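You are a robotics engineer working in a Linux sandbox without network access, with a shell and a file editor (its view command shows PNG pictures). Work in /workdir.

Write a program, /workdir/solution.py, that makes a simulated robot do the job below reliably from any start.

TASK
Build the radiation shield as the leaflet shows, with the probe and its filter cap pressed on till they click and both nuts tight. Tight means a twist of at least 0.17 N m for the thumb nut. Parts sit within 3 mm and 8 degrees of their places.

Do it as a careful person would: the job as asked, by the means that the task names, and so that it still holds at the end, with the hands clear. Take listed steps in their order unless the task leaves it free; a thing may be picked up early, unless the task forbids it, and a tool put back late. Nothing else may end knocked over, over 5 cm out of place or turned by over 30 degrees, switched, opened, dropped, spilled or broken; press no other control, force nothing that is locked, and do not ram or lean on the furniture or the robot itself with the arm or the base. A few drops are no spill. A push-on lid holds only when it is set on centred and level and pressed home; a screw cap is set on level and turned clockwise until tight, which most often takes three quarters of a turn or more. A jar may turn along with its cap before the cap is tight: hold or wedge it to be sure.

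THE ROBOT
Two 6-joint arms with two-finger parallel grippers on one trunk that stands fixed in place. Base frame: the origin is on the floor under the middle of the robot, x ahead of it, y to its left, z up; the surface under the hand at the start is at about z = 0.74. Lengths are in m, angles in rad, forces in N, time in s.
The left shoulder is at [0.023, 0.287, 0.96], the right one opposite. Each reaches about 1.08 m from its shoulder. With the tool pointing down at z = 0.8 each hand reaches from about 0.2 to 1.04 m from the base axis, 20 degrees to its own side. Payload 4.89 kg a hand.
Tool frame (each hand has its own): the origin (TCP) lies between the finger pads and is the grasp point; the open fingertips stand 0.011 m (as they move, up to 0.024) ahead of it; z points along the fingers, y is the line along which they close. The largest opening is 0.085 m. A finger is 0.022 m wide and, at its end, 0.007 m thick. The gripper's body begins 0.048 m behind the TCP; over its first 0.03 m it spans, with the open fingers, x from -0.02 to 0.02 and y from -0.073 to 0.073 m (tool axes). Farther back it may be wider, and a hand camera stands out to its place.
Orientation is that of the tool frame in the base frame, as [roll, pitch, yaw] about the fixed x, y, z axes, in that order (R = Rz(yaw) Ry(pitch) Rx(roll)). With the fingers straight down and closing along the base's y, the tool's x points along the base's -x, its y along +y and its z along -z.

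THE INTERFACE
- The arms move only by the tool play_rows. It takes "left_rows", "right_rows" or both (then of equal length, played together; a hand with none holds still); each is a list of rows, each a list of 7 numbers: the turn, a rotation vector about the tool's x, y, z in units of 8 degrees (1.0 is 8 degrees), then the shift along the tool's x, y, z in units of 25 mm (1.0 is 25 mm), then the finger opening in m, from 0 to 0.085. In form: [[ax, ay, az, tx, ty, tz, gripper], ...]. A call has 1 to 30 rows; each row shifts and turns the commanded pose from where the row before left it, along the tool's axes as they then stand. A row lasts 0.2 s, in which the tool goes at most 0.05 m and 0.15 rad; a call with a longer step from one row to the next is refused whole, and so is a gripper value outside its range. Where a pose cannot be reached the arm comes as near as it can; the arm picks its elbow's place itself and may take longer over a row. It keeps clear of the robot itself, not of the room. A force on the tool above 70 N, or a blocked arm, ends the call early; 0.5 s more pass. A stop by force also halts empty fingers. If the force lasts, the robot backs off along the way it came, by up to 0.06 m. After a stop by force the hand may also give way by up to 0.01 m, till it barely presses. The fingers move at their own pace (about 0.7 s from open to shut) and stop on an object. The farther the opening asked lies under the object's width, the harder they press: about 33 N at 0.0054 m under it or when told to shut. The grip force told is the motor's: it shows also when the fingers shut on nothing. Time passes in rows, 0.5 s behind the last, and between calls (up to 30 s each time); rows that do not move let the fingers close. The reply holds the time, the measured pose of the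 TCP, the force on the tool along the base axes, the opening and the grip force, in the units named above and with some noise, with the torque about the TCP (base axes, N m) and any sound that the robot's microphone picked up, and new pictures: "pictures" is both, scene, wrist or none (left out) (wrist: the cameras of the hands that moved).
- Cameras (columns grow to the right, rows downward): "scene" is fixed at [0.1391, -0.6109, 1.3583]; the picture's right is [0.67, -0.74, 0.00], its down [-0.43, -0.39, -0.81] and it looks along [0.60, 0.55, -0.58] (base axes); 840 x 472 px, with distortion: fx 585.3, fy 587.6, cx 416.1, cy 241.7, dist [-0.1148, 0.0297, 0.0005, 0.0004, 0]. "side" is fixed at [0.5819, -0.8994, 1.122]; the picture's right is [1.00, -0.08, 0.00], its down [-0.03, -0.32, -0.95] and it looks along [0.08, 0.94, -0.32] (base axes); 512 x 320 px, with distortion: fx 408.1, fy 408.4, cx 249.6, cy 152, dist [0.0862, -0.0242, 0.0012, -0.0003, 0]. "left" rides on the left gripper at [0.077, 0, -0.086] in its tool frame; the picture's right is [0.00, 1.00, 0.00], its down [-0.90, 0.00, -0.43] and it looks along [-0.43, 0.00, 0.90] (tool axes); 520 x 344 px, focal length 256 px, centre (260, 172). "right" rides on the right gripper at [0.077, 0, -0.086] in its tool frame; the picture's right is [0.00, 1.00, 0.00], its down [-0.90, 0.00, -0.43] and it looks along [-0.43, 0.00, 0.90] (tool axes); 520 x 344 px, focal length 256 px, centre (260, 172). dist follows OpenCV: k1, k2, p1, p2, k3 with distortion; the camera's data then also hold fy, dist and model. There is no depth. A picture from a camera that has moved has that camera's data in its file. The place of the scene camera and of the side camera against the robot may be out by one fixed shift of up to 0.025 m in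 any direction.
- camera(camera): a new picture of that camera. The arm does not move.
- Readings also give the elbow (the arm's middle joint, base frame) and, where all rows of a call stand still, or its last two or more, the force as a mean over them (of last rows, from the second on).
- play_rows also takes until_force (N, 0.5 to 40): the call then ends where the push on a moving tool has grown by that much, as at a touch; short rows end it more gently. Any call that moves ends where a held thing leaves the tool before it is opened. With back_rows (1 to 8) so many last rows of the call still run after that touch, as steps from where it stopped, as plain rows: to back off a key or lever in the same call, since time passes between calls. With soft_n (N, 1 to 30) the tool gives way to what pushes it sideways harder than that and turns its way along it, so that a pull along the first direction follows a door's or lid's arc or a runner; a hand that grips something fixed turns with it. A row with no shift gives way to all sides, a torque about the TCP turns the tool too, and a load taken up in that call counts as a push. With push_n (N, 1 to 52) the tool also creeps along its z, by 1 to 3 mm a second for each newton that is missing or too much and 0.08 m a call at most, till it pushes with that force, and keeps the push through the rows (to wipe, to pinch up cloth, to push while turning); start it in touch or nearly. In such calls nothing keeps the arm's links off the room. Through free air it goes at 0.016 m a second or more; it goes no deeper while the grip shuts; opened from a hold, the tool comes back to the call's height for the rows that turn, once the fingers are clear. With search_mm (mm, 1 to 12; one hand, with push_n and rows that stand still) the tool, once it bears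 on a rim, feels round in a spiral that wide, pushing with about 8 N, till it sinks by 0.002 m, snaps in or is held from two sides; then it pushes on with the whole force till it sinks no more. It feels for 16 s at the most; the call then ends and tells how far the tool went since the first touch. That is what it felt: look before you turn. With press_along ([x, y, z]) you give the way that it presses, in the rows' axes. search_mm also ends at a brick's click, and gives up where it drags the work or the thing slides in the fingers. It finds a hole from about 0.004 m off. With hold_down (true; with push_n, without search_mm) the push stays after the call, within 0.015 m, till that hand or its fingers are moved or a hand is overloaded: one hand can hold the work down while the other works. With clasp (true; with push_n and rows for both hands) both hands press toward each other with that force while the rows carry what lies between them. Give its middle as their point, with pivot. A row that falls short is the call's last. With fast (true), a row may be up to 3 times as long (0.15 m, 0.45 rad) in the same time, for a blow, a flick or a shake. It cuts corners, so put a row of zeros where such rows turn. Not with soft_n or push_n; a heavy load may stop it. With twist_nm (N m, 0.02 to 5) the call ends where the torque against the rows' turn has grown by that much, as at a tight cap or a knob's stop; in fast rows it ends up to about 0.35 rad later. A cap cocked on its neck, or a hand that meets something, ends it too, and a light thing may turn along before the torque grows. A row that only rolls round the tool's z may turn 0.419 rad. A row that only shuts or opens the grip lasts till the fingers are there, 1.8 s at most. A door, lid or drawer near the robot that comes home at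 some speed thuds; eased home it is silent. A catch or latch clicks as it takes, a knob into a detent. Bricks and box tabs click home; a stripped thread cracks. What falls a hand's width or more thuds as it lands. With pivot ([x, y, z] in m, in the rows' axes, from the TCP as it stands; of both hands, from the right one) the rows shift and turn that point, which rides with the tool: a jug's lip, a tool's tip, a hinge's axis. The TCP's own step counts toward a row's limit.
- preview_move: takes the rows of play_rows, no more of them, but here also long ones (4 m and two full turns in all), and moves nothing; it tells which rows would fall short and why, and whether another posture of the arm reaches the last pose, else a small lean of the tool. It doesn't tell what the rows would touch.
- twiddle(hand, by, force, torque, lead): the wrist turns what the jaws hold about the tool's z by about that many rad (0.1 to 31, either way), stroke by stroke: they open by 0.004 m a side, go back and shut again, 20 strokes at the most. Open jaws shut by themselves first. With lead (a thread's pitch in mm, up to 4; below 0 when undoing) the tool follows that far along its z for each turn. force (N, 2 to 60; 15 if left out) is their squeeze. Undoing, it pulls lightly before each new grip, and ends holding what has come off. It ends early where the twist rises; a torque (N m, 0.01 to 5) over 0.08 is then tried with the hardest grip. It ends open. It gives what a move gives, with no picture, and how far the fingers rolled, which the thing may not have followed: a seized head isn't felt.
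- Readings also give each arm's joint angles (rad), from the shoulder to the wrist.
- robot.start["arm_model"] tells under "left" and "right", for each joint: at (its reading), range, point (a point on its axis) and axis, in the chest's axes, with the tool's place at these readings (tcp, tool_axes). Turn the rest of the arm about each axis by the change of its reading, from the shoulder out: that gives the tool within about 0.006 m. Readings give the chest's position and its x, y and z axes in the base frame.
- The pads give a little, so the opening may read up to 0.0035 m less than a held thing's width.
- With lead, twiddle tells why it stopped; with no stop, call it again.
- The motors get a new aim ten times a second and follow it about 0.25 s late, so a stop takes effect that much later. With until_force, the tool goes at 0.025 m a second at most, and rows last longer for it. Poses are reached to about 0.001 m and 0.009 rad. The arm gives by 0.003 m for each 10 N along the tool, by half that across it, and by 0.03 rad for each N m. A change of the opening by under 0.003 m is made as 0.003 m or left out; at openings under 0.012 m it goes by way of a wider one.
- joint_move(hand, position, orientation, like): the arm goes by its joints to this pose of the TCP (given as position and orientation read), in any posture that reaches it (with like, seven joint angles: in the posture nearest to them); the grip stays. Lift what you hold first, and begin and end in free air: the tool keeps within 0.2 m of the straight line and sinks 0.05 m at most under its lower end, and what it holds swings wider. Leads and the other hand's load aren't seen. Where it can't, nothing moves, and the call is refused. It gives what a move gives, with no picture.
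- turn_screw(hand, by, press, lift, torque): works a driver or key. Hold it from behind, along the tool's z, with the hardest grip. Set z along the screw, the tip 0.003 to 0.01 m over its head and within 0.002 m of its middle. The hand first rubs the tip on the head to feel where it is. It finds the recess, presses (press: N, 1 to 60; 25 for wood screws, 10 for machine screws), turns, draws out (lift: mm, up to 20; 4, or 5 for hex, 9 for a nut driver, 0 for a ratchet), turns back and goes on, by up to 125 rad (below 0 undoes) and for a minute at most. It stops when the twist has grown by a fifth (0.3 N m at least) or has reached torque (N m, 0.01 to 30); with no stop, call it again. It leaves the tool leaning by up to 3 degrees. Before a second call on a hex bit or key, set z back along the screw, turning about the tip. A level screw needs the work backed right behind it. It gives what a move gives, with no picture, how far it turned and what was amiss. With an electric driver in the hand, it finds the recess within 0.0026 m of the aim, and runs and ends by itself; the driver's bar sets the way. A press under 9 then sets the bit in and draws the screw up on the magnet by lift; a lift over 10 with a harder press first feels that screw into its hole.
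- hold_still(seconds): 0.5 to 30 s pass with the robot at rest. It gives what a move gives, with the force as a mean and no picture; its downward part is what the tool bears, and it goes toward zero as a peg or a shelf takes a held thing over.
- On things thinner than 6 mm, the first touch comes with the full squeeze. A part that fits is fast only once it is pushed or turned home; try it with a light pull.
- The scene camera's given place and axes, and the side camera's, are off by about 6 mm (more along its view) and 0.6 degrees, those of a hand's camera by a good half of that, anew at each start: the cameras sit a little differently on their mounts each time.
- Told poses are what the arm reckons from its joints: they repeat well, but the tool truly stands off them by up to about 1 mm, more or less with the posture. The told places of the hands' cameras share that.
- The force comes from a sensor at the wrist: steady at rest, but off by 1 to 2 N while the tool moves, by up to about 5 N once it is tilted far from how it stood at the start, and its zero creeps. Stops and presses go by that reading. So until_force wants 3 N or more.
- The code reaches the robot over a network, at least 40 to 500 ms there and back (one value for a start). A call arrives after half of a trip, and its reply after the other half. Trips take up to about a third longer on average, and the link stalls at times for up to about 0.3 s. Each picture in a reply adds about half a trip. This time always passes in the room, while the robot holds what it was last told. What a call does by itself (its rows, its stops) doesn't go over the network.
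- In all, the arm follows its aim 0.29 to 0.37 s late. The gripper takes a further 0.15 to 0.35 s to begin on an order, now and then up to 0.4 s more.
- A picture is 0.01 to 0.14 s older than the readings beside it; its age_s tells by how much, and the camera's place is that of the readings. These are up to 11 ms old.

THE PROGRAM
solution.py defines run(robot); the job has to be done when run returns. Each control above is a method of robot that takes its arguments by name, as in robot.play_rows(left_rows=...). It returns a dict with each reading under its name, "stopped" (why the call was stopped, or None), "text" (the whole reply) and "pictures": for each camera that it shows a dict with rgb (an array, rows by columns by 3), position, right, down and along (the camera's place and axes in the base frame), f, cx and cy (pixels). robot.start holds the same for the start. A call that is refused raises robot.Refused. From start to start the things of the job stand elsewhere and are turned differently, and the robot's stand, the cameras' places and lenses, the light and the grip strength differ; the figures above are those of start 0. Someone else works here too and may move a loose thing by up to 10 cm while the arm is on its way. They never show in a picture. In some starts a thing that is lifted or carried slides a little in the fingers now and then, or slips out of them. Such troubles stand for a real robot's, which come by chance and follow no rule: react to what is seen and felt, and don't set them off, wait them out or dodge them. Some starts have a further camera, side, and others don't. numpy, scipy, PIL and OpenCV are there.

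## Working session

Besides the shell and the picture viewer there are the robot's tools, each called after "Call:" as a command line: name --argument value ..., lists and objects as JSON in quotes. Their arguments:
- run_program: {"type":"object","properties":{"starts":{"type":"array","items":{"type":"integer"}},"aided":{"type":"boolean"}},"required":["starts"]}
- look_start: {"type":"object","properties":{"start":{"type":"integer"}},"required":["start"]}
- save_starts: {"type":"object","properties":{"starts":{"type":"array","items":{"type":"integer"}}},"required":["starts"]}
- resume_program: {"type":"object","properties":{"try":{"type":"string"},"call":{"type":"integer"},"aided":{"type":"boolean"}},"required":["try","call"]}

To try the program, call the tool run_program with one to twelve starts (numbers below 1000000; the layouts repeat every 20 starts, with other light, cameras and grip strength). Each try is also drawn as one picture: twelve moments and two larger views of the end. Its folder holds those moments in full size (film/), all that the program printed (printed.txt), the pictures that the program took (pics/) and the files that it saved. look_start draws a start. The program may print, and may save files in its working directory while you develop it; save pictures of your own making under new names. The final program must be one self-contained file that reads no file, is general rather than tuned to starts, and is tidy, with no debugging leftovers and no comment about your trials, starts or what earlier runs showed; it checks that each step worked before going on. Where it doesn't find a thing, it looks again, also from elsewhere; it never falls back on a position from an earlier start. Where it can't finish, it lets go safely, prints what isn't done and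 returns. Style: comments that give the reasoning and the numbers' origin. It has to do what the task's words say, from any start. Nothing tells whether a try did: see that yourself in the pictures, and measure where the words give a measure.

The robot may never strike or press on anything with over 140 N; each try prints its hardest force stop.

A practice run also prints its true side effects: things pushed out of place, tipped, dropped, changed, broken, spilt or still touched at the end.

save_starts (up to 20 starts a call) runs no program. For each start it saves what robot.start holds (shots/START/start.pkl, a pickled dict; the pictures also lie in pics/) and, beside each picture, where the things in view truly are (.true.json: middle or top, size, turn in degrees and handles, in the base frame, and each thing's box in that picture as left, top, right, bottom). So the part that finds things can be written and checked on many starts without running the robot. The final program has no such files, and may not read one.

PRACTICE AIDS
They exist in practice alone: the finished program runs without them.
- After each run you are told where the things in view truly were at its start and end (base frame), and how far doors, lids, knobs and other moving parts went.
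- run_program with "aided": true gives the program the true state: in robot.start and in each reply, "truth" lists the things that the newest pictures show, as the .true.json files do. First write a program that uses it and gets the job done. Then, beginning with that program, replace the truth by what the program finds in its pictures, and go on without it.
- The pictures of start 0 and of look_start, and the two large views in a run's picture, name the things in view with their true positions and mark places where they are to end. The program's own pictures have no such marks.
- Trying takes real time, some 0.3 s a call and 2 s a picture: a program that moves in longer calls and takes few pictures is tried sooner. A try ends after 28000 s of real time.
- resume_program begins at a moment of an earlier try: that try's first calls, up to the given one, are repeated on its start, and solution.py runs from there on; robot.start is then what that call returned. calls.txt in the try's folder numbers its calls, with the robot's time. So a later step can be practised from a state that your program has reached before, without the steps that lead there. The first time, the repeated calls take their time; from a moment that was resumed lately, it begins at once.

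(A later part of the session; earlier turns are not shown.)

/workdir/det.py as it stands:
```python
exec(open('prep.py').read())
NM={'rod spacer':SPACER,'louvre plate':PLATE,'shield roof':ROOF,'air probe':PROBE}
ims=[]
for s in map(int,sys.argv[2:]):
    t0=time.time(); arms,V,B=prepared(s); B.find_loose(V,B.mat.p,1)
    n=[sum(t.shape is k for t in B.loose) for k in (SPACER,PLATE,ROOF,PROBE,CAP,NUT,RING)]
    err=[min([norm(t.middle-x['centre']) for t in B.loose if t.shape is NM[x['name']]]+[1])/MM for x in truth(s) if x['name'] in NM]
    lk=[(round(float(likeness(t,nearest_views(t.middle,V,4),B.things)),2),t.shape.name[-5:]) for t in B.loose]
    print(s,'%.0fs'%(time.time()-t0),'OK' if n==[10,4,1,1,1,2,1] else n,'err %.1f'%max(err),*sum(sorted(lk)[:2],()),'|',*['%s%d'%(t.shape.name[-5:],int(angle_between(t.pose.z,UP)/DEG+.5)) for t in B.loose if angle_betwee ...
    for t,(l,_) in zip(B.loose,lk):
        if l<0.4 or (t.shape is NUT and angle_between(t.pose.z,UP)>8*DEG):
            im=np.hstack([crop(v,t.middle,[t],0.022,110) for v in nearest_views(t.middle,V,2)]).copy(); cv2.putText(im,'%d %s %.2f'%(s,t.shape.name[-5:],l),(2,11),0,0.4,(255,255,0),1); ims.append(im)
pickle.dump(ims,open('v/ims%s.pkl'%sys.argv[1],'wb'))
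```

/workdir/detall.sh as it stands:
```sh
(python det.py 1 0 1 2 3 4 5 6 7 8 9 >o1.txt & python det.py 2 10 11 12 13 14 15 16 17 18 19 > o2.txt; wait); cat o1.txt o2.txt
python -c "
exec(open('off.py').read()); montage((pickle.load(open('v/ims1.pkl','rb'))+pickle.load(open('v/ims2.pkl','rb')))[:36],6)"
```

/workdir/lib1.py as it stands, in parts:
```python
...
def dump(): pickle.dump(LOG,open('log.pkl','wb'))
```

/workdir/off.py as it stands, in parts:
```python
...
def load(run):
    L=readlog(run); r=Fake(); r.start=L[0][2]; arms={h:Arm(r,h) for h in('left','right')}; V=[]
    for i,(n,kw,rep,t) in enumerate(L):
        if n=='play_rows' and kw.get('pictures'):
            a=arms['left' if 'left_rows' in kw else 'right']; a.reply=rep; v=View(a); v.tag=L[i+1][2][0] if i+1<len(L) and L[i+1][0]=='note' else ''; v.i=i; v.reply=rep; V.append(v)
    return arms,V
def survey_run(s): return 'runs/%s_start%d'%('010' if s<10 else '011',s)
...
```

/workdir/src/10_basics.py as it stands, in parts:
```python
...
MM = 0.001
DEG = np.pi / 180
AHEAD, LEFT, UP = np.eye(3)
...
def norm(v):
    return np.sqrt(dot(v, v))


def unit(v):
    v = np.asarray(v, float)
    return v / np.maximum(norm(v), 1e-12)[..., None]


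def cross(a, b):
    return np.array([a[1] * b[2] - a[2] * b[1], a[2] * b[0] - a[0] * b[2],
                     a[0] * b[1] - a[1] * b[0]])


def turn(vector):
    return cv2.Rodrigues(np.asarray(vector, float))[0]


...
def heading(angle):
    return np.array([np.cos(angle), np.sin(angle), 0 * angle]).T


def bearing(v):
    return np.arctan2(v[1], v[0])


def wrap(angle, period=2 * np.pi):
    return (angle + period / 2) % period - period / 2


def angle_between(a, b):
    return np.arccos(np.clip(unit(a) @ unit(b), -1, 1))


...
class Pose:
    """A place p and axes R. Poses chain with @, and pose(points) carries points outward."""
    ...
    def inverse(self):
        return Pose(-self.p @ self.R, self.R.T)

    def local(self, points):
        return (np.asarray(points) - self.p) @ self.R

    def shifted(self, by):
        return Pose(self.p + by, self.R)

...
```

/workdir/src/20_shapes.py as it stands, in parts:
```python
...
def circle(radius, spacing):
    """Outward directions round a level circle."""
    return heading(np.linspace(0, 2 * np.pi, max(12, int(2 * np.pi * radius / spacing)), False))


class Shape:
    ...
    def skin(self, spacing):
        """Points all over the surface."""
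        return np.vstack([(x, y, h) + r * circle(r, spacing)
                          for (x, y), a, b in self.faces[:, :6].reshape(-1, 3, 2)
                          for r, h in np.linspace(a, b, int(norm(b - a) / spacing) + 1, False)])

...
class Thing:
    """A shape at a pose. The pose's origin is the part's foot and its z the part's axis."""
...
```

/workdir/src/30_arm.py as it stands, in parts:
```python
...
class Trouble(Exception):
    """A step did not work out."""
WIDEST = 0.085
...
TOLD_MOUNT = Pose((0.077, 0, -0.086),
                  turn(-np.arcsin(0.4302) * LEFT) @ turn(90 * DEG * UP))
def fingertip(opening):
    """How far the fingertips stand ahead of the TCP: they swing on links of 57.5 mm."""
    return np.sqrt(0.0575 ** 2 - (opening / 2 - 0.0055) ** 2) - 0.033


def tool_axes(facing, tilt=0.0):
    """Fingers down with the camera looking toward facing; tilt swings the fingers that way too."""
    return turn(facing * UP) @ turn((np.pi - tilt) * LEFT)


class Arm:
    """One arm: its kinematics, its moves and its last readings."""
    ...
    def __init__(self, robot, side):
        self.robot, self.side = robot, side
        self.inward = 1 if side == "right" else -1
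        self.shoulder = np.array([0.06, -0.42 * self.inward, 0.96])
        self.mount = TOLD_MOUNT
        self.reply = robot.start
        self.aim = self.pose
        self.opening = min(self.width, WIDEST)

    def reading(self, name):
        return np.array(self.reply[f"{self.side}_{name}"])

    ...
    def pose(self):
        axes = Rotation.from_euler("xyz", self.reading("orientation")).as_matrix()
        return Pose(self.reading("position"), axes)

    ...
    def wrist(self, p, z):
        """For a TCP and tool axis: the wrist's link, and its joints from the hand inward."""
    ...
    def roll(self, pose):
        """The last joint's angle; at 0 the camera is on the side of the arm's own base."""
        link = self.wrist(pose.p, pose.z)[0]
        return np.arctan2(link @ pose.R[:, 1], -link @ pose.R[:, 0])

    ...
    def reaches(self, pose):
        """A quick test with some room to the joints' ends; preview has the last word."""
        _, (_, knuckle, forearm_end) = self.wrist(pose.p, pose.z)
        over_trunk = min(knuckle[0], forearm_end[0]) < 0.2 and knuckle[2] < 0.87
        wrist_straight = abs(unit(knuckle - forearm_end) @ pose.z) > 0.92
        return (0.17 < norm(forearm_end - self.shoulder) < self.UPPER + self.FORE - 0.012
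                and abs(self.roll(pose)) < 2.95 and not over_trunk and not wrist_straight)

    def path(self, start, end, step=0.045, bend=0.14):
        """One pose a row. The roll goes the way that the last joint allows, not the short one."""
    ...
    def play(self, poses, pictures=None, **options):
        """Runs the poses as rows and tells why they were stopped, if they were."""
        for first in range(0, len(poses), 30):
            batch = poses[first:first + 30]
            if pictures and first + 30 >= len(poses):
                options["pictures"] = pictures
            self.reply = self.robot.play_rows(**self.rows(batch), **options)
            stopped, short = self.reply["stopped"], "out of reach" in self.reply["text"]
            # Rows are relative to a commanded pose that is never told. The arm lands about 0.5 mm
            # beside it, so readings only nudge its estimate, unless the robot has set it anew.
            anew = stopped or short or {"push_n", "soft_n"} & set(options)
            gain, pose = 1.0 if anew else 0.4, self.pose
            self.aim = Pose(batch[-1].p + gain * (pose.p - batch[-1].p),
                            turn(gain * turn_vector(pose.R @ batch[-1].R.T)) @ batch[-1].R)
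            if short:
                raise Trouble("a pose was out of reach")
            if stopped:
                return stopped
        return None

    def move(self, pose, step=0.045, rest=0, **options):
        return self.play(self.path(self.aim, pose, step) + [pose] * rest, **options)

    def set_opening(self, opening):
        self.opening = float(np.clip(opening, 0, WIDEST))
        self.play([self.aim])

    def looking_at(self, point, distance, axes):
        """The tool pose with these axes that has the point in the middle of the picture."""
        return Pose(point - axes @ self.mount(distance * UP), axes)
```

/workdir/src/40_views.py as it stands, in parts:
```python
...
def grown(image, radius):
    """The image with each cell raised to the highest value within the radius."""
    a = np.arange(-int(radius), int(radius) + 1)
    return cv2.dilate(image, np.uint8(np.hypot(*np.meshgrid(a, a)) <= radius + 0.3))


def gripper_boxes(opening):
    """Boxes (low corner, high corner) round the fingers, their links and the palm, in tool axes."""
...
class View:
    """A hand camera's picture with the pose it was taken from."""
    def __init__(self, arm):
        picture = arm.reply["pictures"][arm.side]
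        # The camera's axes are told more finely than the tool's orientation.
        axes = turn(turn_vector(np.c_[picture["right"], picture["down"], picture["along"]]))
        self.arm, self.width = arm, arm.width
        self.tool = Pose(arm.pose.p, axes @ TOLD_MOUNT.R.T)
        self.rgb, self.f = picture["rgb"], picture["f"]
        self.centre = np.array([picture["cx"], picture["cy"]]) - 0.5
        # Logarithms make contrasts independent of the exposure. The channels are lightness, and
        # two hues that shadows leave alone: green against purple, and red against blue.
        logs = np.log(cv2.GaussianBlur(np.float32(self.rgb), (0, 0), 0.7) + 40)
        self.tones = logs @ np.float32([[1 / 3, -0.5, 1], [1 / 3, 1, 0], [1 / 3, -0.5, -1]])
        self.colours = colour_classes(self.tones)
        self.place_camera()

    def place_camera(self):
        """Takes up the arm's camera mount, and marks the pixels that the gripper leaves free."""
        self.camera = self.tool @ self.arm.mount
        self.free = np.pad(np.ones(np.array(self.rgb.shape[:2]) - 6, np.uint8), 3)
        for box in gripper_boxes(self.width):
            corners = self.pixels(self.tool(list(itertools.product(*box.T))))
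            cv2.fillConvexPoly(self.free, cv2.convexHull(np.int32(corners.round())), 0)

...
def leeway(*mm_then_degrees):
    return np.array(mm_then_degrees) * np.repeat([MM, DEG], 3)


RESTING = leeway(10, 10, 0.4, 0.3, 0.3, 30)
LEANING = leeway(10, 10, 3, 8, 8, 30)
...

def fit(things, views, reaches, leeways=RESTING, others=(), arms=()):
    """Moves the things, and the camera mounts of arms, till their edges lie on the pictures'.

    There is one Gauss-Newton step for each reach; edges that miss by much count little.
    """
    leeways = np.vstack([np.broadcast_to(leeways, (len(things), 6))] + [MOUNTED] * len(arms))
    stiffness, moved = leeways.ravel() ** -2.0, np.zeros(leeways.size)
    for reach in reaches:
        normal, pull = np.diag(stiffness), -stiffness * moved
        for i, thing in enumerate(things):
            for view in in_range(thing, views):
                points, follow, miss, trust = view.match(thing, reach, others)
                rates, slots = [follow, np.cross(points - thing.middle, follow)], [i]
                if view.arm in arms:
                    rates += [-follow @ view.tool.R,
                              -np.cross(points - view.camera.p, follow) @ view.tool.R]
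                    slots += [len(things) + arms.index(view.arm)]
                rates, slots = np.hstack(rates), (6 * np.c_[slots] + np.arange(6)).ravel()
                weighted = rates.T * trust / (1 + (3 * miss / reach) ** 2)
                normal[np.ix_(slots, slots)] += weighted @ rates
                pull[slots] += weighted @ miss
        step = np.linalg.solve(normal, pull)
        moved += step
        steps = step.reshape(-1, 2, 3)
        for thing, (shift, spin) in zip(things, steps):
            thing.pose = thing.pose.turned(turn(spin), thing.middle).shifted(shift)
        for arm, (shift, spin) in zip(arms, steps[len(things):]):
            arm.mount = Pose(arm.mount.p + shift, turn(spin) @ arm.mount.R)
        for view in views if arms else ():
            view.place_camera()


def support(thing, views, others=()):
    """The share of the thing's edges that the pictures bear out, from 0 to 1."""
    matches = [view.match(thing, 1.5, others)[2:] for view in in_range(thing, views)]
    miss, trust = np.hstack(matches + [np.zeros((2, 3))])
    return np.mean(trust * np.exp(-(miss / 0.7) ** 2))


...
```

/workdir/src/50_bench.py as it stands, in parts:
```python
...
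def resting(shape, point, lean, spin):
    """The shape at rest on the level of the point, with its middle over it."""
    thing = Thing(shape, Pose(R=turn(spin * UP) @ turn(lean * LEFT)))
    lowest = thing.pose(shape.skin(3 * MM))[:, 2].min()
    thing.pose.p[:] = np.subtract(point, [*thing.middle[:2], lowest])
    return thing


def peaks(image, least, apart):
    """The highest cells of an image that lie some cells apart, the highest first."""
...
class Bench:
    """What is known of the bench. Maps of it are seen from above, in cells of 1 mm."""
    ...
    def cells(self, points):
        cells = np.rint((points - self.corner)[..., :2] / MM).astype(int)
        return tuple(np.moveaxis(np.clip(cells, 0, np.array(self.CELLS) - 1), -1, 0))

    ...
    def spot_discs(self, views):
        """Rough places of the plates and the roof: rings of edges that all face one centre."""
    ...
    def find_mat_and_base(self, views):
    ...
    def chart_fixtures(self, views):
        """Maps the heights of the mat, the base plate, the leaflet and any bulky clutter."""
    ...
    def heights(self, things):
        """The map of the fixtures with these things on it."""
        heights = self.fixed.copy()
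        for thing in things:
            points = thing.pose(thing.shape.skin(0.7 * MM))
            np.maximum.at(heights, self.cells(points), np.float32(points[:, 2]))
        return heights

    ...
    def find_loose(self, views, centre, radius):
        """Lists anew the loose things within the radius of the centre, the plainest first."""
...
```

View /workdir/v/a.png

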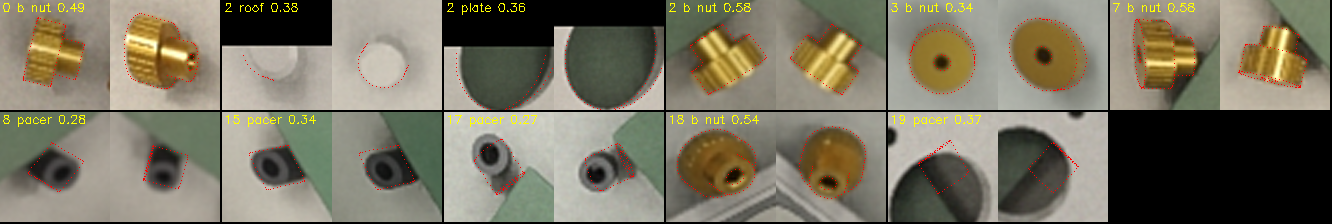

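```bash
cd /workdir && python - <<'E'
p='/workdir/src/30_arm.py'; s=open(p).read()
s=s.replace('''        self.mount = TOLD_MOUNT
''','''        self.parked = Pose((0.36, -0.55 * self.inward, 1.05), tool_axes(0))
        self.mount, self.bias = TOLD_MOUNT, np.zeros(3)
''').replace('return Pose(self.reading("position"), axes)','return Pose(self.reading("position") + self.bias, axes)')
s=s.replace('''    def set_opening''','''    def lower(self, pose, force=4.0, step=2 * MM):
        """Feels its way toward the pose, and tells how far over it the tool has stopped."""
        stopped = self.move(pose, step, until_force=force)
        return max(0.0, self.pose.p[2] - pose.p[2]) if stopped else 0.0

    def set_opening''')
open(p,'w').write(s)
p='/workdir/src/40_views.py'; s=open(p).read()
s=s.replace("self.tool = Pose(arm.pose.p, axes @ TOLD_MOUNT.R.T)",'self.told = Pose(arm.reading("position"), axes @ TOLD_MOUNT.R.T)')
s=s.replace('''        self.camera = self.tool @ self.arm.mount
''','''        self.tool = self.told.shifted(self.arm.bias)
        self.camera = self.tool @ self.arm.mount
''').replace("Takes up the arm's camera mount,","Takes up the arm's calibration,")
s=s.replace("others=(), arms=()):","others=(), arms=(), axes=np.eye(3)):")
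s=s.replace("rates, slots = [follow, np.cross(points - thing.middle, follow)], [i]","rates, slots = [follow @ axes, np.cross(points - thing.middle, follow) @ axes], [i]")
s=s.replace("in zip(things, steps):","in zip(things, steps @ axes.T):")
open(p,'w').write(s)
E
cat > src/60_plans.py <<'E'
# ---------------------------------------------------------------------------------------------
# Planning grips and ways
# ---------------------------------------------------------------------------------------------

def box_points(boxes, spacing):
    """Points all over the faces of boxes."""
    points = []
    for low, high in boxes:
        steps = [np.linspace(a, b, int((b - a) / spacing) + 2) for a, b in zip(low, high)]
        grid = np.stack(np.meshgrid(*steps), -1).reshape(-1, 3)
        points.append(grid[((grid == low) | (grid == high)).any(1)])
    return np.vstack(points)


@functools.lru_cache(maxsize=None)
def finger_points(*openings):
    return np.vstack([box_points(gripper_boxes(w)[[0, 1, 4, 5]], 3 * MM) for w in openings])


@functools.lru_cache(maxsize=None)
def body_points(opening):
    """The links and palm, the camera, the connector opposite, and the round body behind them."""
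    fittings = np.array([((30, -24, -125), (100, 24, -78)), ((-60, -18, -130), (-30, 18, -85))])
    barrel = [0.039 * circle(0.039, 0.01) - back * UP for back in np.arange(0.095, 0.25, 0.015)]
    return np.vstack([box_points([*gripper_boxes(opening)[[2, 3, 6, 7]], *fittings * MM], 0.01),
                      *barrel])


# The underside of a ball that holds a joint of the wrist, whose radius is 40 mm.
JOINT = 0.052 * np.vstack([np.cos(a) * circle(np.cos(a), 0.4) - np.sin(a) * UP
                           for a in np.linspace(0, np.pi / 2, 5)])


class Room:
    """The free room over the bench, without the thing that is being handled."""

    def __init__(self, bench, without=None):
        self.bench = bench
        self.heights = {0: bench.heights(thing for thing in bench.things if thing is not without)}

    def gap(self, points, margin):
        """How far the points stand over all that lies within the margin (mm) to their sides."""
        if margin not in self.heights:
            self.heights[margin] = grown(self.heights[0], margin)
        return (points[:, 2] - self.heights[margin][self.bench.cells(points)]).min()

    def arm_gap(self, arm, pose, opening, margin):
        joints = arm.wrist(pose.p, pose.z)[1]
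        forearm = joints[2] + 0.12 * unit(arm.shoulder + 0.15 * UP - joints[2])
        balls = np.linspace(joints, [*joints[1:], forearm], 3, False).reshape(-1, 1, 3) + JOINT
        return self.gap(np.vstack([pose(body_points(opening)), *balls]), margin)

    def admits(self, arm, pose, width, opening, margin):
        """Whether the hand has room at the pose to open and close between two widths."""
        return (self.gap(pose(finger_points(width, opening)), margin) > 1.5 * MM
                and arm.reaches(pose) and self.arm_gap(arm, pose, opening, 6) > 5 * MM)

    def headroom(self, arm, pose, load=None):
        """How far the hand and its load are over the least height for quick moves."""
        width = round(arm.width, 3)
        points = [finger_points(width)] + ([load.pose(load.shape.skin(6 * MM))] if load else [])
        return min(self.gap(pose(np.vstack(points)), 15), self.arm_gap(arm, pose, width, 15)) - 0.02

    def route(self, arm, goal, load=None):
        """Poses that take the hand up, over all that is in its way, and down to the goal."""
        # Close to its own shoulder the arm cannot pass, so it may have to swing wide.
        middle = (arm.aim.p + goal.p) / 2
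        outward = bearing(middle - arm.shoulder)
        wide = Pose([*(arm.shoulder + 0.48 * heading(outward))[:2], middle[2] + 0.04],
                    tool_axes(outward))
        ways = [arm.path(arm.aim, goal), arm.path(arm.aim, wide) + arm.path(wide, goal)]
        way = [arm.aim] + min(ways, key=lambda way: sum(not arm.reaches(pose) for pose in way))
        needs = [max(pose.p[2] - self.headroom(arm, pose, load)
                     for pose in [a] + arm.path(a, b, 0.015, 0.07)) for a, b in zip(way, way[1:])]
        levels = np.max([[pose.p[2] for pose in way], [0] + needs, needs + [0]], axis=0)
        levels = np.minimum(np.maximum.accumulate(levels), np.maximum.accumulate(levels[::-1])[::-1])
        way = [Pose([*pose.p[:2], level], pose.R) for pose, level in zip(way, levels)]
        # The arm follows late and would cut the two corners, so each takes a row of its own.
        way = [arm.aim, way[0], *way, way[-1], goal]
        return [pose for a, b in zip(way, way[1:]) for pose in arm.path(a, b, 0.049, 0.148)]


class Seat:
    """Where a part may go: its possible poses, the height over them at which it meets its rod or
    socket, and how far over them it may be let go, to slide the rest of the way.
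    """

    def __init__(self, poses, entry=0.0, slide=0.0):
        self.poses, self.entry, self.slide = poses, entry, slide


def spun(pose, count):
    return [pose @ Pose(R=turn(a * UP)) for a in np.linspace(0, 2 * np.pi, count, False)]


def grips(thing):
    """The ways to take a thing, each as its cost, the tool's pose and the width between the pads.

    A grip is the better, the more of the wall lies within the pads and the less the hand tilts.
    """
    offset, width, low, high = thing.shape.wall
    axis = thing.pose.z
    if abs(axis[2]) > 0.9:
        closings = [(pose.R[:, 0], width) for pose in spun(thing.pose, 24)]
        down = -np.sign(axis[2]) * axis
    else:
        closings = [(side * unit(cross(UP, axis)), width) for side in (-1, 1)]
        closings += [(side * axis, thing.shape.height) for side in (-1, 1) if abs(axis[2]) < 0.25]
        down = -UP
    tilts = [0] if thing.shape in DISCS else [0, -15, 15, -25, 25, -35, 35, -45, 45]
    for (y, span), tilt in itertools.product(closings, tilts):
        z = turn(tilt * DEG * y) @ unit(down - (down @ y) * y)
        axes = np.stack([cross(y, z), y, z], axis=1)
        by_ends = abs(y @ axis) > 0.5
        wall = np.linspace(low - high, high - low, 9)[:, None] / 2 * axis @ axes
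        centre = thing.middle if by_ends else thing.pose((low + high) / 2 * UP)
        # A plate held between its holes shows one of them to the camera, and takes pushes evenly.
        awkward = 0.5 * by_ends + (abs(y @ thing.pose.R[:, 1]) if offset else 0)
        for aside, depth in itertools.product([0] if offset else [0, -3, 3, -6, 6], range(12)):
            shift = np.array([aside, 0, -depth]) * MM
            within = np.minimum(-(wall + shift)[:, 2], 11 * MM - abs(wall + shift)[:, 0])
            hold = np.clip(within / (2.5 * MM), 0, 1).mean()
            cost = 3 * (1 - hold) ** 2 + 0.04 * abs(aside) + 0.01 * abs(tilt) + 0.02 * depth + awkward
            for out in {-offset, offset} if hold > 0.25 else ():
                place = centre + out * y - axes @ shift - fingertip(span) * z
                yield cost, Pose(place, axes), span


# How snugly the fingers may go in: the gap at each pad, the margin (mm) round them, and the cost.
SNUGNESS = ((5 * MM, 4, 0), (4 * MM, 2, 0.6), (2.5 * MM, 1, 1.5))

Plan = collections.namedtuple("Plan", "arm thing pick width opening seat goal drop")


def placings(room, arm, pick, grip, width, seat):
    """The ways to bring a thing held so to its seat: cost, its pose, and the height to let go."""
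    for goal in seat.poses:
        tool = goal @ grip
        if tool.z[2] > -0.2 or not arm.reaches(tool.shifted((seat.entry + 0.04) * UP)):
            continue
        for drop in np.linspace(0, seat.slide, int(seat.slide / (2.5 * MM)) + 1):
            if room.admits(arm, tool.shifted(drop * UP), width, width + 8 * MM, 2):
                swivel = abs(arm.roll(tool) - arm.roll(pick)) + 2 * angle_between(tool.z, pick.z)
                yield 0.1 * swivel + 0.1 * abs(arm.roll(tool)) + 20 * drop, goal, drop
                break


def make_plan(room, arm, thing, seat):
    """The best way for the arm to take the thing to the seat in one go, if there is any."""
    options = [(cost + extra, pick, width, width + 2 * gap, margin)
               for cost, pick, width in grips(thing) for gap, margin, extra in SNUGNESS]
    rolls = functools.lru_cache(maxsize=None)(lambda pick: abs(arm.roll(pick)))
    options.sort(key=lambda option: option[0] + 0.05 * rolls(option[1]))
    hopeless = set()
    for _, pick, width, opening, margin in options:
        if (pick not in hopeless and room.admits(arm, pick, width, opening, margin)
                and arm.reaches(pick.shifted(0.06 * UP))):
            ways = list(placings(room, arm, pick, thing.pose.inverse() @ pick, width, seat))
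            if ways:
                _, goal, drop = min(ways, key=lambda way: way[0])
                return Plan(arm, thing, pick, width, opening, seat, goal, drop)
            hopeless.add(pick)
    return None
E
sed -i '1i import collections' src/10_basics.py
cat > src/70_robot.py <<'E'
# ---------------------------------------------------------------------------------------------
# Looking and moving about the bench
# ---------------------------------------------------------------------------------------------

# Where each hand looks to survey its half of the bench: ahead of and beside the mat's middle, and
# the hand's turn. Pictures from 0.3 m span 0.6 by 0.3 m, so that each spot shows in three or more.
SURVEY = ((-0.06, 0.1, 0), (-0.06, 0.24, -40), (-0.06, 0.38, 40), (-0.06, 0.36, -40),
          (0.11, 0.36, -40), (0.11, 0.38, 40), (0.11, 0.24, -40), (0.11, 0.1, 0))


class Workshop:
    """The two arms and what they know of the bench."""

    def __init__(self, robot):
        self.robot = robot
        self.arms = [Arm(robot, "left"), Arm(robot, "right")]
        self.bench = None
        self.surveys = 0

    def travel(self, arm, goal, load=None):
        """Takes the hand to the goal with the other one out of its way, and gives its view there."""
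        for other in self.arms:
            if other is not arm and norm(other.aim.p - other.parked.p) > 0.02:
                other.play(self.route(other, other.parked))
        for _ in range(3):
            stopped = arm.play(self.route(arm, goal, load) + [goal] * 2, pictures="wrist")
            if stopped:
                raise Trouble(stopped)
            if norm(arm.pose.p - goal.p) < 4 * MM:
                return View(arm)
        raise Trouble("a pose was out of reach")

    def route(self, arm, goal, load=None):
        if self.bench is None:
            return arm.path(arm.aim, goal)
        return Room(self.bench).route(arm, goal, load)

    def look(self, arm, point, facing, slant, distance):
        """A view of the point along a line that slants from the vertical, or as near as can be."""
        room, poses = Room(self.bench), []
        for (flatter, farther), turned, tilt in itertools.product(
                ((1, 1), (0.7, 1.2), (0.3, 1.4)), np.arange(-90, 91, 30) * DEG, (0, 20 * DEG)):
            sight = np.sin(flatter * slant) * heading(facing) - np.cos(flatter * slant) * UP
            axes = tool_axes(facing + turned, tilt)
            pose = Pose(point - farther * distance * sight - axes @ arm.mount.p, axes)
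            right, down, along = sight @ axes @ arm.mount.R
            # The fingers fill the picture's lower third.
            if (abs(right) < 0.62 * along and -0.4 * along < down < 0.08 * along
                    and arm.reaches(pose) and room.headroom(arm, pose) > 0):
                poses.append((10 * farther + tilt + abs(arm.roll(pose) - arm.roll(arm.aim)), pose))
        return [self.travel(arm, pose) for _, pose in sorted(poses, key=lambda p: p[0])[:1]]

    def sweep(self, centre):
        """Views of the whole bench. Each sweep looks from other places than the one before."""
        views, turning = [], (-1) ** self.surveys
        self.surveys += 1
        for arm in self.arms:
            arm.opening = WIDEST
            for ahead, aside, facing in SURVEY:
                axes = tool_axes(-arm.inward * turning * facing * DEG)
                pose = arm.looking_at(centre + (ahead, -arm.inward * aside, 0), 0.3, axes)
                if arm.reaches(pose):
                    views.append(self.travel(arm, pose))
        return views

    def spot_mat(self):
        """The rough middle of the green mat, seen from high up and near the robot."""
        points = []
        for arm in self.arms:
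            arm.move(Pose((0.36, -0.22 * arm.inward, 1.12), tool_axes(0)), rest=2, pictures="wrist")
            view = View(arm)
            green = cv2.erode(view.colours["green"] & view.free, np.ones((7, 7)))
            rays = view.rays(np.argwhere(green)[:, ::-1])
            points.append(view.camera.p + rays * (MAT - view.camera.p[2]) / rays[:, 2:])
        if sum(map(len, points)) < 3000:
            raise Trouble("the mat was not found")
        return np.percentile(np.vstack(points), (0.3, 99.7), axis=0).mean(0)

    def calibrate(self, bench, views):
        """Finds how each camera sits on its hand, and makes both arms agree on the base's place."""
        bases = []
        for arm in self.arms:
            things = [Thing(thing.shape, thing.pose) for thing in bench.things]
            leeways = [LEANING if thing.pose.z[2] < 0.999 else RESTING for thing in things]
            fit(things, [view for view in views if view.arm is arm], (3, 2, 2, 1.5, 1.5), leeways,
                things, [arm])
            bases.append(things[0].pose.p)
        for arm, base in zip(self.arms, bases):
            arm.bias = arm.bias + (np.mean(bases, axis=0) - base) * (1, 1, 0)
        for view in views:
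            view.place_camera()
        fit([bench.base], views, (2, 1.5, 1.5))

    def explore(self):
        """Finds the mat, the base, the fixtures and the kit."""
        bench = Bench(self.spot_mat())
        views = self.sweep(bench.mat.p)
        # The big discs can be matched even while the cameras' places are still some mm out.
        for arm in self.arms:
            own = [view for view in views if view.arm is arm]
            fit(bench.spot_discs(own), own, (8, 6, 4, 3, 2, 1.5), LEANING, arms=[arm])
        bench.find_mat_and_base(views)
        for arm in self.arms:
            for facing, tilt in ((-70, 0), (-30, 15), (0, 0), (30, 15), (70, 0)):
                axes = tool_axes(facing * DEG, tilt * DEG)
                pose = arm.looking_at(bench.base.pose(0.04 * UP), 0.23, axes)
                if arm.reaches(pose):
                    views.append(self.travel(arm, pose))
        bench.find_mat_and_base(views)
        if support(bench.base, views) < 0.25:
            raise Trouble("the base was not found")
        bench.chart_fixtures(views)
        bench.find_loose(views, bench.mat.p, 1)
        self.calibrate(bench, views)
        bench.find_loose(views, bench.mat.p, 1)
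        self.bench = bench

    def survey(self):
        self.bench.find_loose(self.sweep(self.bench.mat.p), self.bench.mat.p, 1)

    def arms_for(self, thing):
        return sorted(self.arms, key=lambda arm: norm(arm.shoulder - thing.middle))

    def inspect(self, thing):
        """Looks closely at a thing and its neighbours. Gives what lies there now, and the views."""
        arm, point = self.arms_for(thing)[0], thing.middle
        outward, distance = bearing(point - arm.shoulder), 0.155 + thing.shape.radius
        arm.opening = WIDEST
        # Which end is which shows only from the ends.
        lying = abs(thing.pose.z[2]) < 0.9
        facings = bearing(thing.pose.z) + np.r_[0, np.pi] if lying else outward + np.r_[-1.05, 1.05]
        views = [view for facing in facings
                 for view in self.look(arm, point, facing, 30 * DEG, distance)]
        if len(views) < 2:
            views += self.look(arm, point, outward + np.pi, 20 * DEG, distance)
        if len(views) >= 2:
            self.bench.find_loose(views, point, 0.05 + thing.shape.radius)
        found = [t for t in self.bench.loose if t.shape is thing.shape and norm(t.middle - point) < 0.02]
        return min(found, key=lambda t: norm(t.middle - point), default=None), views
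E
cat > src/80_job.py <<'E'
# ---------------------------------------------------------------------------------------------
# The job
# ---------------------------------------------------------------------------------------------

# How a thing can shift between the pads, in tool axes: in their plane, and hardly otherwise.
IN_HAND = leeway(3, 0.5, 3, 0.5, 3, 0.5)

# A spacer and a plate's deck make one storey; the deck's underside is 11.5 mm over the plate's foot.
STOREY, DECK = 16.6 * MM, 11.5 * MM


class Job(Workshop):
    """Builds the shield."""

    def on_base(self, side, height):
        return self.bench.base.pose @ Pose((0, side * ROD_OFFSET, height))

    def elbow_room(self, thing):
        others = [t for t in self.bench.things if t is not thing]
        return min(0.04, *(norm(t.middle - thing.middle) - t.shape.bulk for t in others))

    def free_spots(self, room):
        """The places on the mat that are farthest from everything else."""
        free = np.uint8(abs(room.heights[0] - MAT) < MM)
        return [self.bench.place(cell)
                for cell in peaks(cv2.distanceTransform(free, cv2.DIST_L2, 5), 30, 80)][:3]

    def plan_detour(self, room, thing, seat):
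        """A plan to lay the thing where it can be taken to its seat from."""
        for spot, lean in itertools.product(self.free_spots(room), (90, 0, 60, 180)):
            if lean in RESTING_LEANS.get(thing.shape, (0,)):
                for spin in np.arange(0, 360, 45) * DEG:
                    there = resting(thing.shape, spot, lean * DEG, spin)
                    plan = make_plan(room, self.arms_for(thing)[0], thing, Seat([there.pose]))
                    if plan and any(make_plan(room, arm, there, seat) for arm in self.arms_for(there)):
                        return plan
        return None

    def choose(self, shape, seat):
        """A plan for the handiest thing of this shape, and the views that it rests on."""
        things = [thing for thing in self.bench.loose if thing.shape is shape]
        if not things:
            self.survey()
            raise Trouble(f"no {shape.name} was found")
        for known in sorted(things, key=lambda thing: -self.elbow_room(thing)):
            thing, views = self.inspect(known)
            if thing is None:
                self.survey()
                raise Trouble(f"the {shape.name} was not where it had been")
            room = Room(self.bench, thing)
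            plans = (make_plan(room, arm, thing, seat) for arm in self.arms_for(thing))
            plan = next(filter(None, plans), None) or self.plan_detour(room, thing, seat)
            if plan:
                return plan, views
        raise Trouble(f"there is no room to take the {shape.name}")

    def pick(self, plan, views):
        """Takes the thing, and gives it as it sits in the hand."""
        arm, thing = plan.arm, plan.thing
        arm.opening = plan.opening
        view = self.travel(arm, plan.pick.shifted(0.045 * UP))
        before = thing.middle
        fit([thing], [view] + [v for v in views if v.arm is arm], (3, 2, 1.5), others=self.bench.things)
        if support(thing, [view], self.bench.things) < 0.2:
            raise Trouble(f"the {thing.shape.name} has moved")
        pose = plan.pick.shifted(thing.middle - before)
        arm.move(pose.shifted(0.025 * UP), 0.01)
        if arm.lower(pose, 5, 3 * MM) > 2.5 * MM:
            raise Trouble(f"something was in the way to the {thing.shape.name}")
        arm.set_opening(0)
        if abs(arm.width - plan.width + MM) > 2.5 * MM:
            arm.set_opening(plan.opening)
            raise Trouble(f"the grip missed the {thing.shape.name}")
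        self.bench.loose.remove(thing)
        # The closing fingers have centred the thing between them.
        landing = (arm.pose.p - pose.p) @ pose.R * (1, 0, 1)
        return Thing(thing.shape, (pose.inverse() @ thing.pose).shifted(-landing))

    def sight(self, held, view):
        """Corrects how the thing sits in the hand by a picture."""
        seen = Thing(held.shape, view.tool @ held.pose)
        fit([seen], [view], (5, 4, 3, 2, 1.5), IN_HAND, axes=view.tool.R)
        held.pose = view.tool.inverse() @ seen.pose

    def insert(self, plan, held):
        """Lowers the held thing into its seat, feeling round for it if need be."""
        arm, seat = plan.arm, plan.seat
        view = self.travel(arm, (plan.goal @ held.pose.inverse()).shifted((seat.entry + 0.014) * UP), held)
        self.sight(held, view)
        home = plan.goal @ held.pose.inverse()
        for offset in [np.zeros(3), *2.5 * MM * circle(0, 1)[::2], *4.5 * MM * circle(0, 1)]:
            arm.move(home.shifted(offset + (seat.entry + 4 * MM) * UP), 0.01, rest=1)
            height = plan.drop + arm.lower(home.shifted(offset + plan.drop * UP))
            if height < max(seat.slide, 2 * MM) + 2 * MM:
                return home.shifted(offset)
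            arm.move(arm.aim.shifted(4 * MM * UP))
        raise Trouble(f"the {held.shape.name} did not go on")

    def let_go(self, arm):
        arm.set_opening(arm.width + 9 * MM)
        arm.move(arm.aim.shifted(0.03 * UP), 0.01)

    def bring(self, shape, seat):
        """Brings a thing of this shape to the seat. Gives the plan; the hand still holds on."""
        for _ in range(3):
            plan, views = self.choose(shape, seat)
            held = self.pick(plan, views)
            self.insert(plan, held)
            if plan.seat is seat:
                return plan
            self.let_go(plan.arm)
            self.bench.loose.append(Thing(shape, plan.goal))
        raise Trouble(f"the {shape.name} would not lie as it was laid")

    def find_built(self, arm, shape, pose):
        """Looks from the side for a part that should be at the pose."""
        facings = bearing(self.bench.base.pose.R[:, 0]) + np.r_[0, np.pi]
        facing = min(facings, key=lambda a: abs(wrap(a)))
        arm.opening = WIDEST
        thing = Thing(shape, pose)
        self.bench.built.append(thing)
        views = self.look(arm, thing.middle, facing, 45 * DEG, 0.19 + shape.radius)
        seen = Thing(shape, pose)
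        others = self.bench.things[:]
        others.remove(thing)
        fit([seen], views, (5, 4, 3, 2, 1.5), leeway(0.7, 0.7, 5, 2, 2, 1), others)
        print("   built", shape.name, ((seen.pose.p - pose.p) / MM).round(1), round(angle_between(seen.pose.z, UP) / DEG, 1), round(support(seen, views, others), 2))

    def thread(self, shape, side, height, bore):
        """Slips a part over its rod or rods; bore is the height of its hole's mouth over its foot."""
        pose, entry = self.on_base(side, height), ROD_LENGTH - height - bore
        seat = Seat(spun(pose, 2 if shape in DISCS else 24), entry, entry - 10 * MM)
        plan = self.bring(shape, seat)
        self.let_go(plan.arm)
        self.find_built(plan.arm, shape, pose)

    def press(self, arm, point, opening):
        """Presses down on the point with the fingertips, harder each time, till it clicks."""
        arm.opening = opening
        facing = wrap(bearing(self.bench.base.pose.R[:, 1]) - bearing(point - arm.shoulder), np.pi)
        pose = Pose(point + fingertip(opening) * UP, tool_axes(facing + bearing(point - arm.shoulder)))
        self.travel(arm, pose.shifted(0.025 * UP))
        arm.lower(pose.shifted(-3 * MM * UP))
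        for force in (15, 25, 35, 45, 52):
            arm.play([arm.aim] * 6, push_n=force)
            if "heard" in arm.reply["text"]:
                break
        arm.move(pose.shifted(0.03 * UP), 0.01)

    def fit_probe(self):
        pose = self.on_base(0, 1.5 * MM)
        plan = self.bring(PROBE, Seat(spun(pose.shifted(9 * MM * UP), 24), 2 * MM))
        arm = plan.arm
        arm.lower(arm.aim.shifted(-6 * MM * UP), 10, MM)
        self.let_go(arm)
        self.find_built(arm, PROBE, pose.shifted(9 * MM * UP))
        self.press(arm, pose(38 * MM * UP), 9.5 * MM)
        self.bench.built.pop()
        self.find_built(arm, PROBE, pose)

    def fit_cap(self):
        pose = self.on_base(0, 39.7 * MM)
        plan = self.bring(CAP, Seat(spun(pose, 24), 12 * MM, 5 * MM))
        self.let_go(plan.arm)
        self.find_built(plan.arm, CAP, pose)
        self.press(plan.arm, pose(CAP.height * UP), 0)
        self.bench.built.pop()
        self.find_built(plan.arm, CAP, pose)

    def fit_nut(self, side):
        pose = self.on_base(side, 5 * STOREY)
        plan = self.bring(NUT, Seat(spun(self.on_base(side, ROD_LENGTH - 11 * MM), 24), 11 * MM))
        arm = plan.arm
        self.let_go(arm)
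        arm.opening = 34 * MM
        grip = Pose(pose(14.5 * MM * UP) + fingertip(24 * MM) * UP, tool_axes(np.pi / 2 * arm.inward))
        self.travel(arm, grip.shifted(0.025 * UP))
        arm.lower(grip.shifted(3 * MM * UP))
        for _ in range(8):
            arm.reply = self.robot.twiddle(hand=arm.side, by=12, force=15, torque=0.28, lead=1)
            arm.aim, arm.opening = arm.pose, arm.width
            print("   tw", arm.reply["stopped"], arm.reply["fingers rolled"], arm.reply["strokes"], ((arm.pose.p - grip.p) / MM).round(1), arm.reply["time"])
            if arm.reply["stopped"]:
                break
            if arm.pose.p[2] < grip.p[2] + 1.5 * MM:
                arm.move(Pose(grip.p + 2.5 * MM * UP, arm.aim.R))
        arm.move(arm.aim.shifted(0.03 * UP), 0.01)
        self.find_built(arm, NUT, pose)

    def steps(self):
        """The leaflet's steps, in its order."""
        yield "the probe", self.fit_probe
        yield "the filter cap", self.fit_cap
        for storey in range(5):
            floor = storey * STOREY
            for side in (-1, 1):
                yield f"a spacer of storey {storey + 1}", functools.partial(self.thread, SPACER, side, floor, 0)
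            shape, name = (PLATE, f"louvre plate {storey + 1}") if storey < 4 else (ROOF, "the roof")
            yield name, functools.partial(self.thread, shape, 0, floor + SPACER.height - DECK, DECK)
        for side in (-1, 1):
            yield "a thumb nut", functools.partial(self.fit_nut, side)


def run(robot):
    job = Job(robot)
    job.explore()
    for name, step in job.steps():
        for attempt in range(4):
            try:
                step()
                break
            except Trouble as trouble:
                print(f"With {name}: {trouble}.")
        else:
            return
E
cat > prep.py <<'E'
exec(open('off.py').read())
def prepared(s,fresh=False):
    arms,V=load(survey_run(s)); S=[v for v in V if v.tag=='survey']
    B=Bench(np.mean([v.camera(0.3*UP) for v in S],0)-[.025,0,0]); V=[v for v in V if v.tag!='over']
    for a in arms.values():
        W=[v for v in V if v.arm is a]; D=B.spot_discs(W); fit(D,W,(8,6,4,3,2,1.5),LEANING,arms=[a])
    B.find_mat_and_base(V); B.chart_fixtures(V)
    J=Job(arms['left'].robot); J.arms=list(arms.values()); J.bench=B
    SH={k.name:k for k in (SPACER,PLATE,ROOF,PROBE,CAP,NUT,RING)}; f='v/loose%d.pkl'%s
    if fresh or not os.path.exists(f):
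        B.find_loose(V,B.mat.p,1); J.calibrate(B,V); B.find_loose(V,B.mat.p,1)
        pickle.dump([(t.shape.name,t.pose.p,t.pose.R) for t in B.loose],open(f,'wb'))
    else:
        B.loose=[Thing(SH[n],Pose(p,R)) for n,p,R in pickle.load(open(f,'rb'))]; J.calibrate(B,V)
    return J,V,B
E
sed -i 's/arms,V,B=prepared(s); B.find_loose(V,B.mat.p,1)/J,V,B=prepared(s,True)/' det.py
python - <<'E'
p='/workdir/src/30_arm.py'; s=open(p).read()
s=s.replace('''            if short:
                raise Trouble("a pose was out of reach")
            if stopped:
''','''            if stopped or short:
''')
open(p,'w').write(s)
E
sh detall.sh
```

```text
0 30s OK err 2.2 0.5 b nut 0.54 b nut | plate8 probe90 r cap90 b nut90
1 30s OK err 0.8 0.57 probe 0.62 pacer | probe90 r cap90
2 32s OK err 1.7 0.51 probe 0.52 b nut | probe90 r cap90 b nut60
3 36s OK err 2.4 0.42 pacer 0.43 b nut | plate9 probe90 r cap90 b nut5 b nut7
4 33s OK err 2.2 0.57 probe 0.62 stand | probe90 r cap90 pacer90
5 34s [9, 4, 1, 1, 1, 2, 1] err 73.1 0.59 probe 0.63 b nut | probe90 r cap90
6 33s OK err 1.1 0.53 pacer 0.57 b nut | plate10 probe90 r cap90
7 31s OK err 2.3 0.51 probe 0.57 stand | probe90 r cap90 b nut64
8 32s OK err 1.9 0.37 pacer 0.4 b nut | plate7 probe90 r cap84 b nut6 pacer4
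9 30s OK err 1.5 0.56 probe 0.62 stand | probe90 r cap90
10 33s OK err 2.1 0.49 pacer 0.5 b nut | probe90 r cap90
11 36s OK err 2.0 0.46 pacer 0.46 pacer | probe90 r cap85 b nut6 pacer90
12 36s OK err 2.1 0.46 plate 0.47 pacer | plate9 probe90 r cap90
13 38s OK err 1.4 0.52 b nut 0.55 b nut | plate9 probe90 r cap90
14 35s OK err 1.3 0.55 probe 0.62 stand | probe90 r cap90 pacer90
15 32s OK err 1.4 0.41 pacer 0.47 probe | probe90 r cap93
16 30s OK err 1.5 0.56 probe 0.6 stand | probe90 r cap90
17 39s OK err 5.1 0.27 pacer 0.47 pacer | plate8 probe90 r cap90 pacer90 pacer90
18 34s OK err 1.7 0.47 pacer 0.52 probe | plate10 probe90 r cap90 b nut180 pacer90 pacer88
19 36s [11, 4, 1, 1, 1, 2, 1] err 1.6 0.37 pacer 0.51 pacer | probe90 r cap90 pacer90 pacer83
```

```bash
cd /workdir && cat > plantest.py <<'E'
exec(open('prep.py').read())
def desc(p):
    g=p.thing.pose.inverse()@p.pick; tool=p.goal@g; o,w,lo,hi=p.thing.shape.wall; c=p.pick.local(p.thing.pose((lo+hi)/2*UP))
    return 't%d>%d az%d x%d d%.0f g%.0f dr%.0f'%(np.arcsin(-p.pick.R[2,0])/DEG,np.arcsin(-tool.R[2,0])/DEG,bearing(-tool.R[:,0])/DEG,round(c[0]/MM),(fingertip(p.width)-c[2])/MM,(p.opening-p.width)/2/MM,p.drop/MM)
class Done(Exception): pass
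for s in map(int,sys.argv[2:]):
    J,V,B=prepared(s); out=[]; T0=time.time()
    def bring(shape,seat):
        for k in range(3):
          for th in sorted([t for t in B.loose if t.shape is shape],key=lambda t:-J.elbow_room(t)):
            t0=time.time(); room=Room(B,th); p=next(filter(None,(make_plan(room,a,th,seat) for a in J.arms_for(th))),None) or J.plan_detour(room,th,seat)
            if p is None: out.append(shape.name[-5:]+' NONE %.0fs'%(time.time()-t0)); continue
            if sys.argv[1]=='v' or abs(p.pick.z[2])<.98 or p.opening-p.width<.009 or p.seat is not seat or p.arm is not J.arms_for(th)[0]: out.append('%s%s %s %s%s'%(shape.name[-4:],'*' if p.seat is not seat else '',p.arm.side[0],desc(p),' %.0fs'%(time.time()-t0) if time.time()-t0>3 else ''))
            B.loose.remove(th)
            if p.seat is seat: B.built.append(Thing(shape,p.goal.shifted(-.009*UP*(shape is PROBE)))); raise Done
            B.loose.append(Thing(shape,p.goal)); break
          else: raise Done
        raise Done
    J.bring=bring
    for n,f in J.steps():
        try: f()
        except Done: pass
    print(s,'%.0fs'%(time.time()-T0),' | '.join(out),flush=True)
E
python plantest.py v 9; (python plantest.py q 0 1 2 3 4 5 6 7 8 >o1.txt & python plantest.py q 10 11 12 13 14 15 16 17 18 19 > o2.txt; wait); cat o1.txt o2.txt
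```

```text
9 10s robe r t14>-74 az89 x-3 d2 g4 dr0 |  cap r t14>-74 az89 x0 d3 g5 dr5 | acer r t0>0 az44 x0 d4 g5 dr30 | acer r t0>0 az44 x0 d4 g5 dr30 | late l t0>0 az-90 x0 d4 g5 dr56 | acer r t-14>-14 az59 x-3 d3 g5 dr13 | acer r t0>0 az44 x0 d4 g5 dr15 | late l t0>0 az-90 x0 d4 g5 dr39 | acer r t0>0 az44 x0 d4 g5 dr0 | acer r t0>0 az44 x0 d5 g5 dr0 | late l t0>0 az-90 x0 d4 g5 dr23 | acer l t0>0 az-120 x-3 d5 g5 dr0 | acer l t0>0 az-45 x0 d5 g5 dr0 | late l t0>0 az89 x0 d4 g5 dr8 | acer r t0>0 az14 x0 d4 g5 dr0 | acer r t0>0 az29 x0 d4 g5 dr0 | roof r t0>0 az104 x0 d6 g5 dr0 |  nut r t0>0 az44 x0 d7 g5 dr0 |  nut r t0>0 az44 x0 d7 g5 dr0
Still running in the background as job /tmp/bash_jobs.1000/ac27dbd4a8f5 (pid 3648).
```

```bash
cd /workdir && cat o1.txt o2.txt; kill -- -$(cat /tmp/bash_jobs.1000/ac27dbd4a8f5/pid)
```

```text
0 11s robe r t25>-65 az179 x3 d3 g5 dr0 |  cap* r t0>0 az90 x3 d3 g4 dr0 |  cap l t-35>55 az0 x-3 d2 g5 dr5 |  nut r t-14>75 az15 x0 d3 g5 dr0
1 13s robe* r t0>0 az-179 x0 d2 g5 dr0 | robe l t25>-65 az-164 x0 d2 g5 dr0 |  cap r t15>-75 az89 x0 d3 g5 dr5 | acer r t-14>-14 az45 x-6 d4 g2 dr30 4s
2 11s robe* r t0>0 az90 x0 d3 g5 dr0 | robe r t-35>55 az0 x-3 d2 g5 dr0 |  cap r t14>-74 az88 x0 d3 g5 dr5
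3 12s robe* r t0>0 az-90 x0 d3 g5 dr0 | robe l t-35>55 az-14 x-3 d2 g5 dr0 |  cap r t15>-75 az89 x0 d3 g5 dr5 | acer r t0>0 az-15 x3 d5 g4 dr0
4 8s robe r t14>-74 az89 x-3 d2 g5 dr0 |  cap r t14>-74 az89 x0 d3 g5 dr5 | acer r t-14>75 az30 x-3 d3 g5 dr36
5 11s robe r t14>-74 az89 x-3 d2 g5 dr0 |  cap* r t0>0 az90 x0 d3 g5 dr0 |  cap l t25>-65 az179 x0 d2 g5 dr2 | acer r t-14>-14 az44 x0 d2 g5 dr13 | acer r t-14>-14 az29 x-6 d4 g5 dr3 |  nut r t-14>-14 az29 x0 d7 g5 dr0
6 12s robe r t-35>55 az0 x-3 d2 g5 dr0 |  cap r t24>-64 az89 x0 d1 g5 dr2 | acer r t0>0 az-30 x-6 d5 g2 dr0 3s
7 14s robe r t14>-74 az89 x-3 d2 g5 dr0 |  cap* r t0>0 az90 x6 d3 g5 dr0 |  cap l t-25>65 az0 x0 d2 g5 dr2 | acer r t-15>-14 az44 x-6 d4 g5 dr13 | acer r t-14>-14 az29 x-6 d3 g4 dr3 | acer r t0>0 az74 x6 d5 g4 dr0
8 13s robe* r t14>14 az-90 x6 d2 g5 dr0 | robe l t-35>55 az0 x-3 d2 g5 dr0 |  cap r t15>-69 az89 x0 d3 g5 dr5
10 9s robe r t25>-64 az-89 x6 d4 g5 dr0 |  cap r t25>-64 az-89 x0 d1 g5 dr2
11 10s robe r t25>-64 az-89 x3 d3 g5 dr0 |  cap r t14>-69 az179 x0 d3 g5 dr5 | acer* r t0>0 az0 x6 d3 g5 dr0 | acer l t-14>75 az15 x-3 d3 g5 dr34
12 45s probe NONE 34s |  cap r t-25>65 az15 x-3 d3 g5 dr0 | acer r t0>0 az29 x-6 d5 g4 dr15 | acer r t0>0 az29 x-6 d5 g4 dr0
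13 10s robe r t25>-65 az164 x0 d2 g5 dr0 |  cap r t-35>55 az0 x-3 d1 g5 dr2 | acer r t15>15 az60 x6 d4 g5 dr13
14 9s robe r t24>-64 az-89 x0 d1 g5 dr0 |  cap r t24>-64 az-89 x0 d1 g5 dr2 | acer r t-15>75 az30 x-3 d3 g5 dr61
15 13s robe r t14>-74 az89 x-3 d3 g5 dr0 |  cap r t14>-77 az89 x0 d2 g5 dr5 | acer r t0>0 az59 x6 d5 g4 dr15 | acer r t0>0 az29 x6 d5 g4 dr15 | acer r t-34>-34 az-59 x-6 d2 g5 dr0 | acer r t-25>-24 az59 x-6 d3 g4 dr0
16 11s robe* r t0>0 az90 x0 d3 g5 dr0 | robe l t25>-64 az-14 x0 d2 g5 dr0 |  cap r t14>-75 az89 x0 d3 g5 dr5 | acer r t-14>-14 az59 x-6 d4 g5 dr13 |  nut r t-15>-14 az-44 x0 d4 g5 dr0
17 209s robe r t24>-65 az179 x0 d2 g4 dr0 |  cap r t-25>65 az0 x0 d2 g5 dr5 | acer* r t0>0 az0 x6 d3 g5 dr0 | pacer NONE 34s | acer l t-14>75 az-15 x-3 d3 g5 dr36 | pacer NONE 33s | pacer NONE 31s | pacer NONE 34s | pacer NONE 33s | pacer NONE 34s
```

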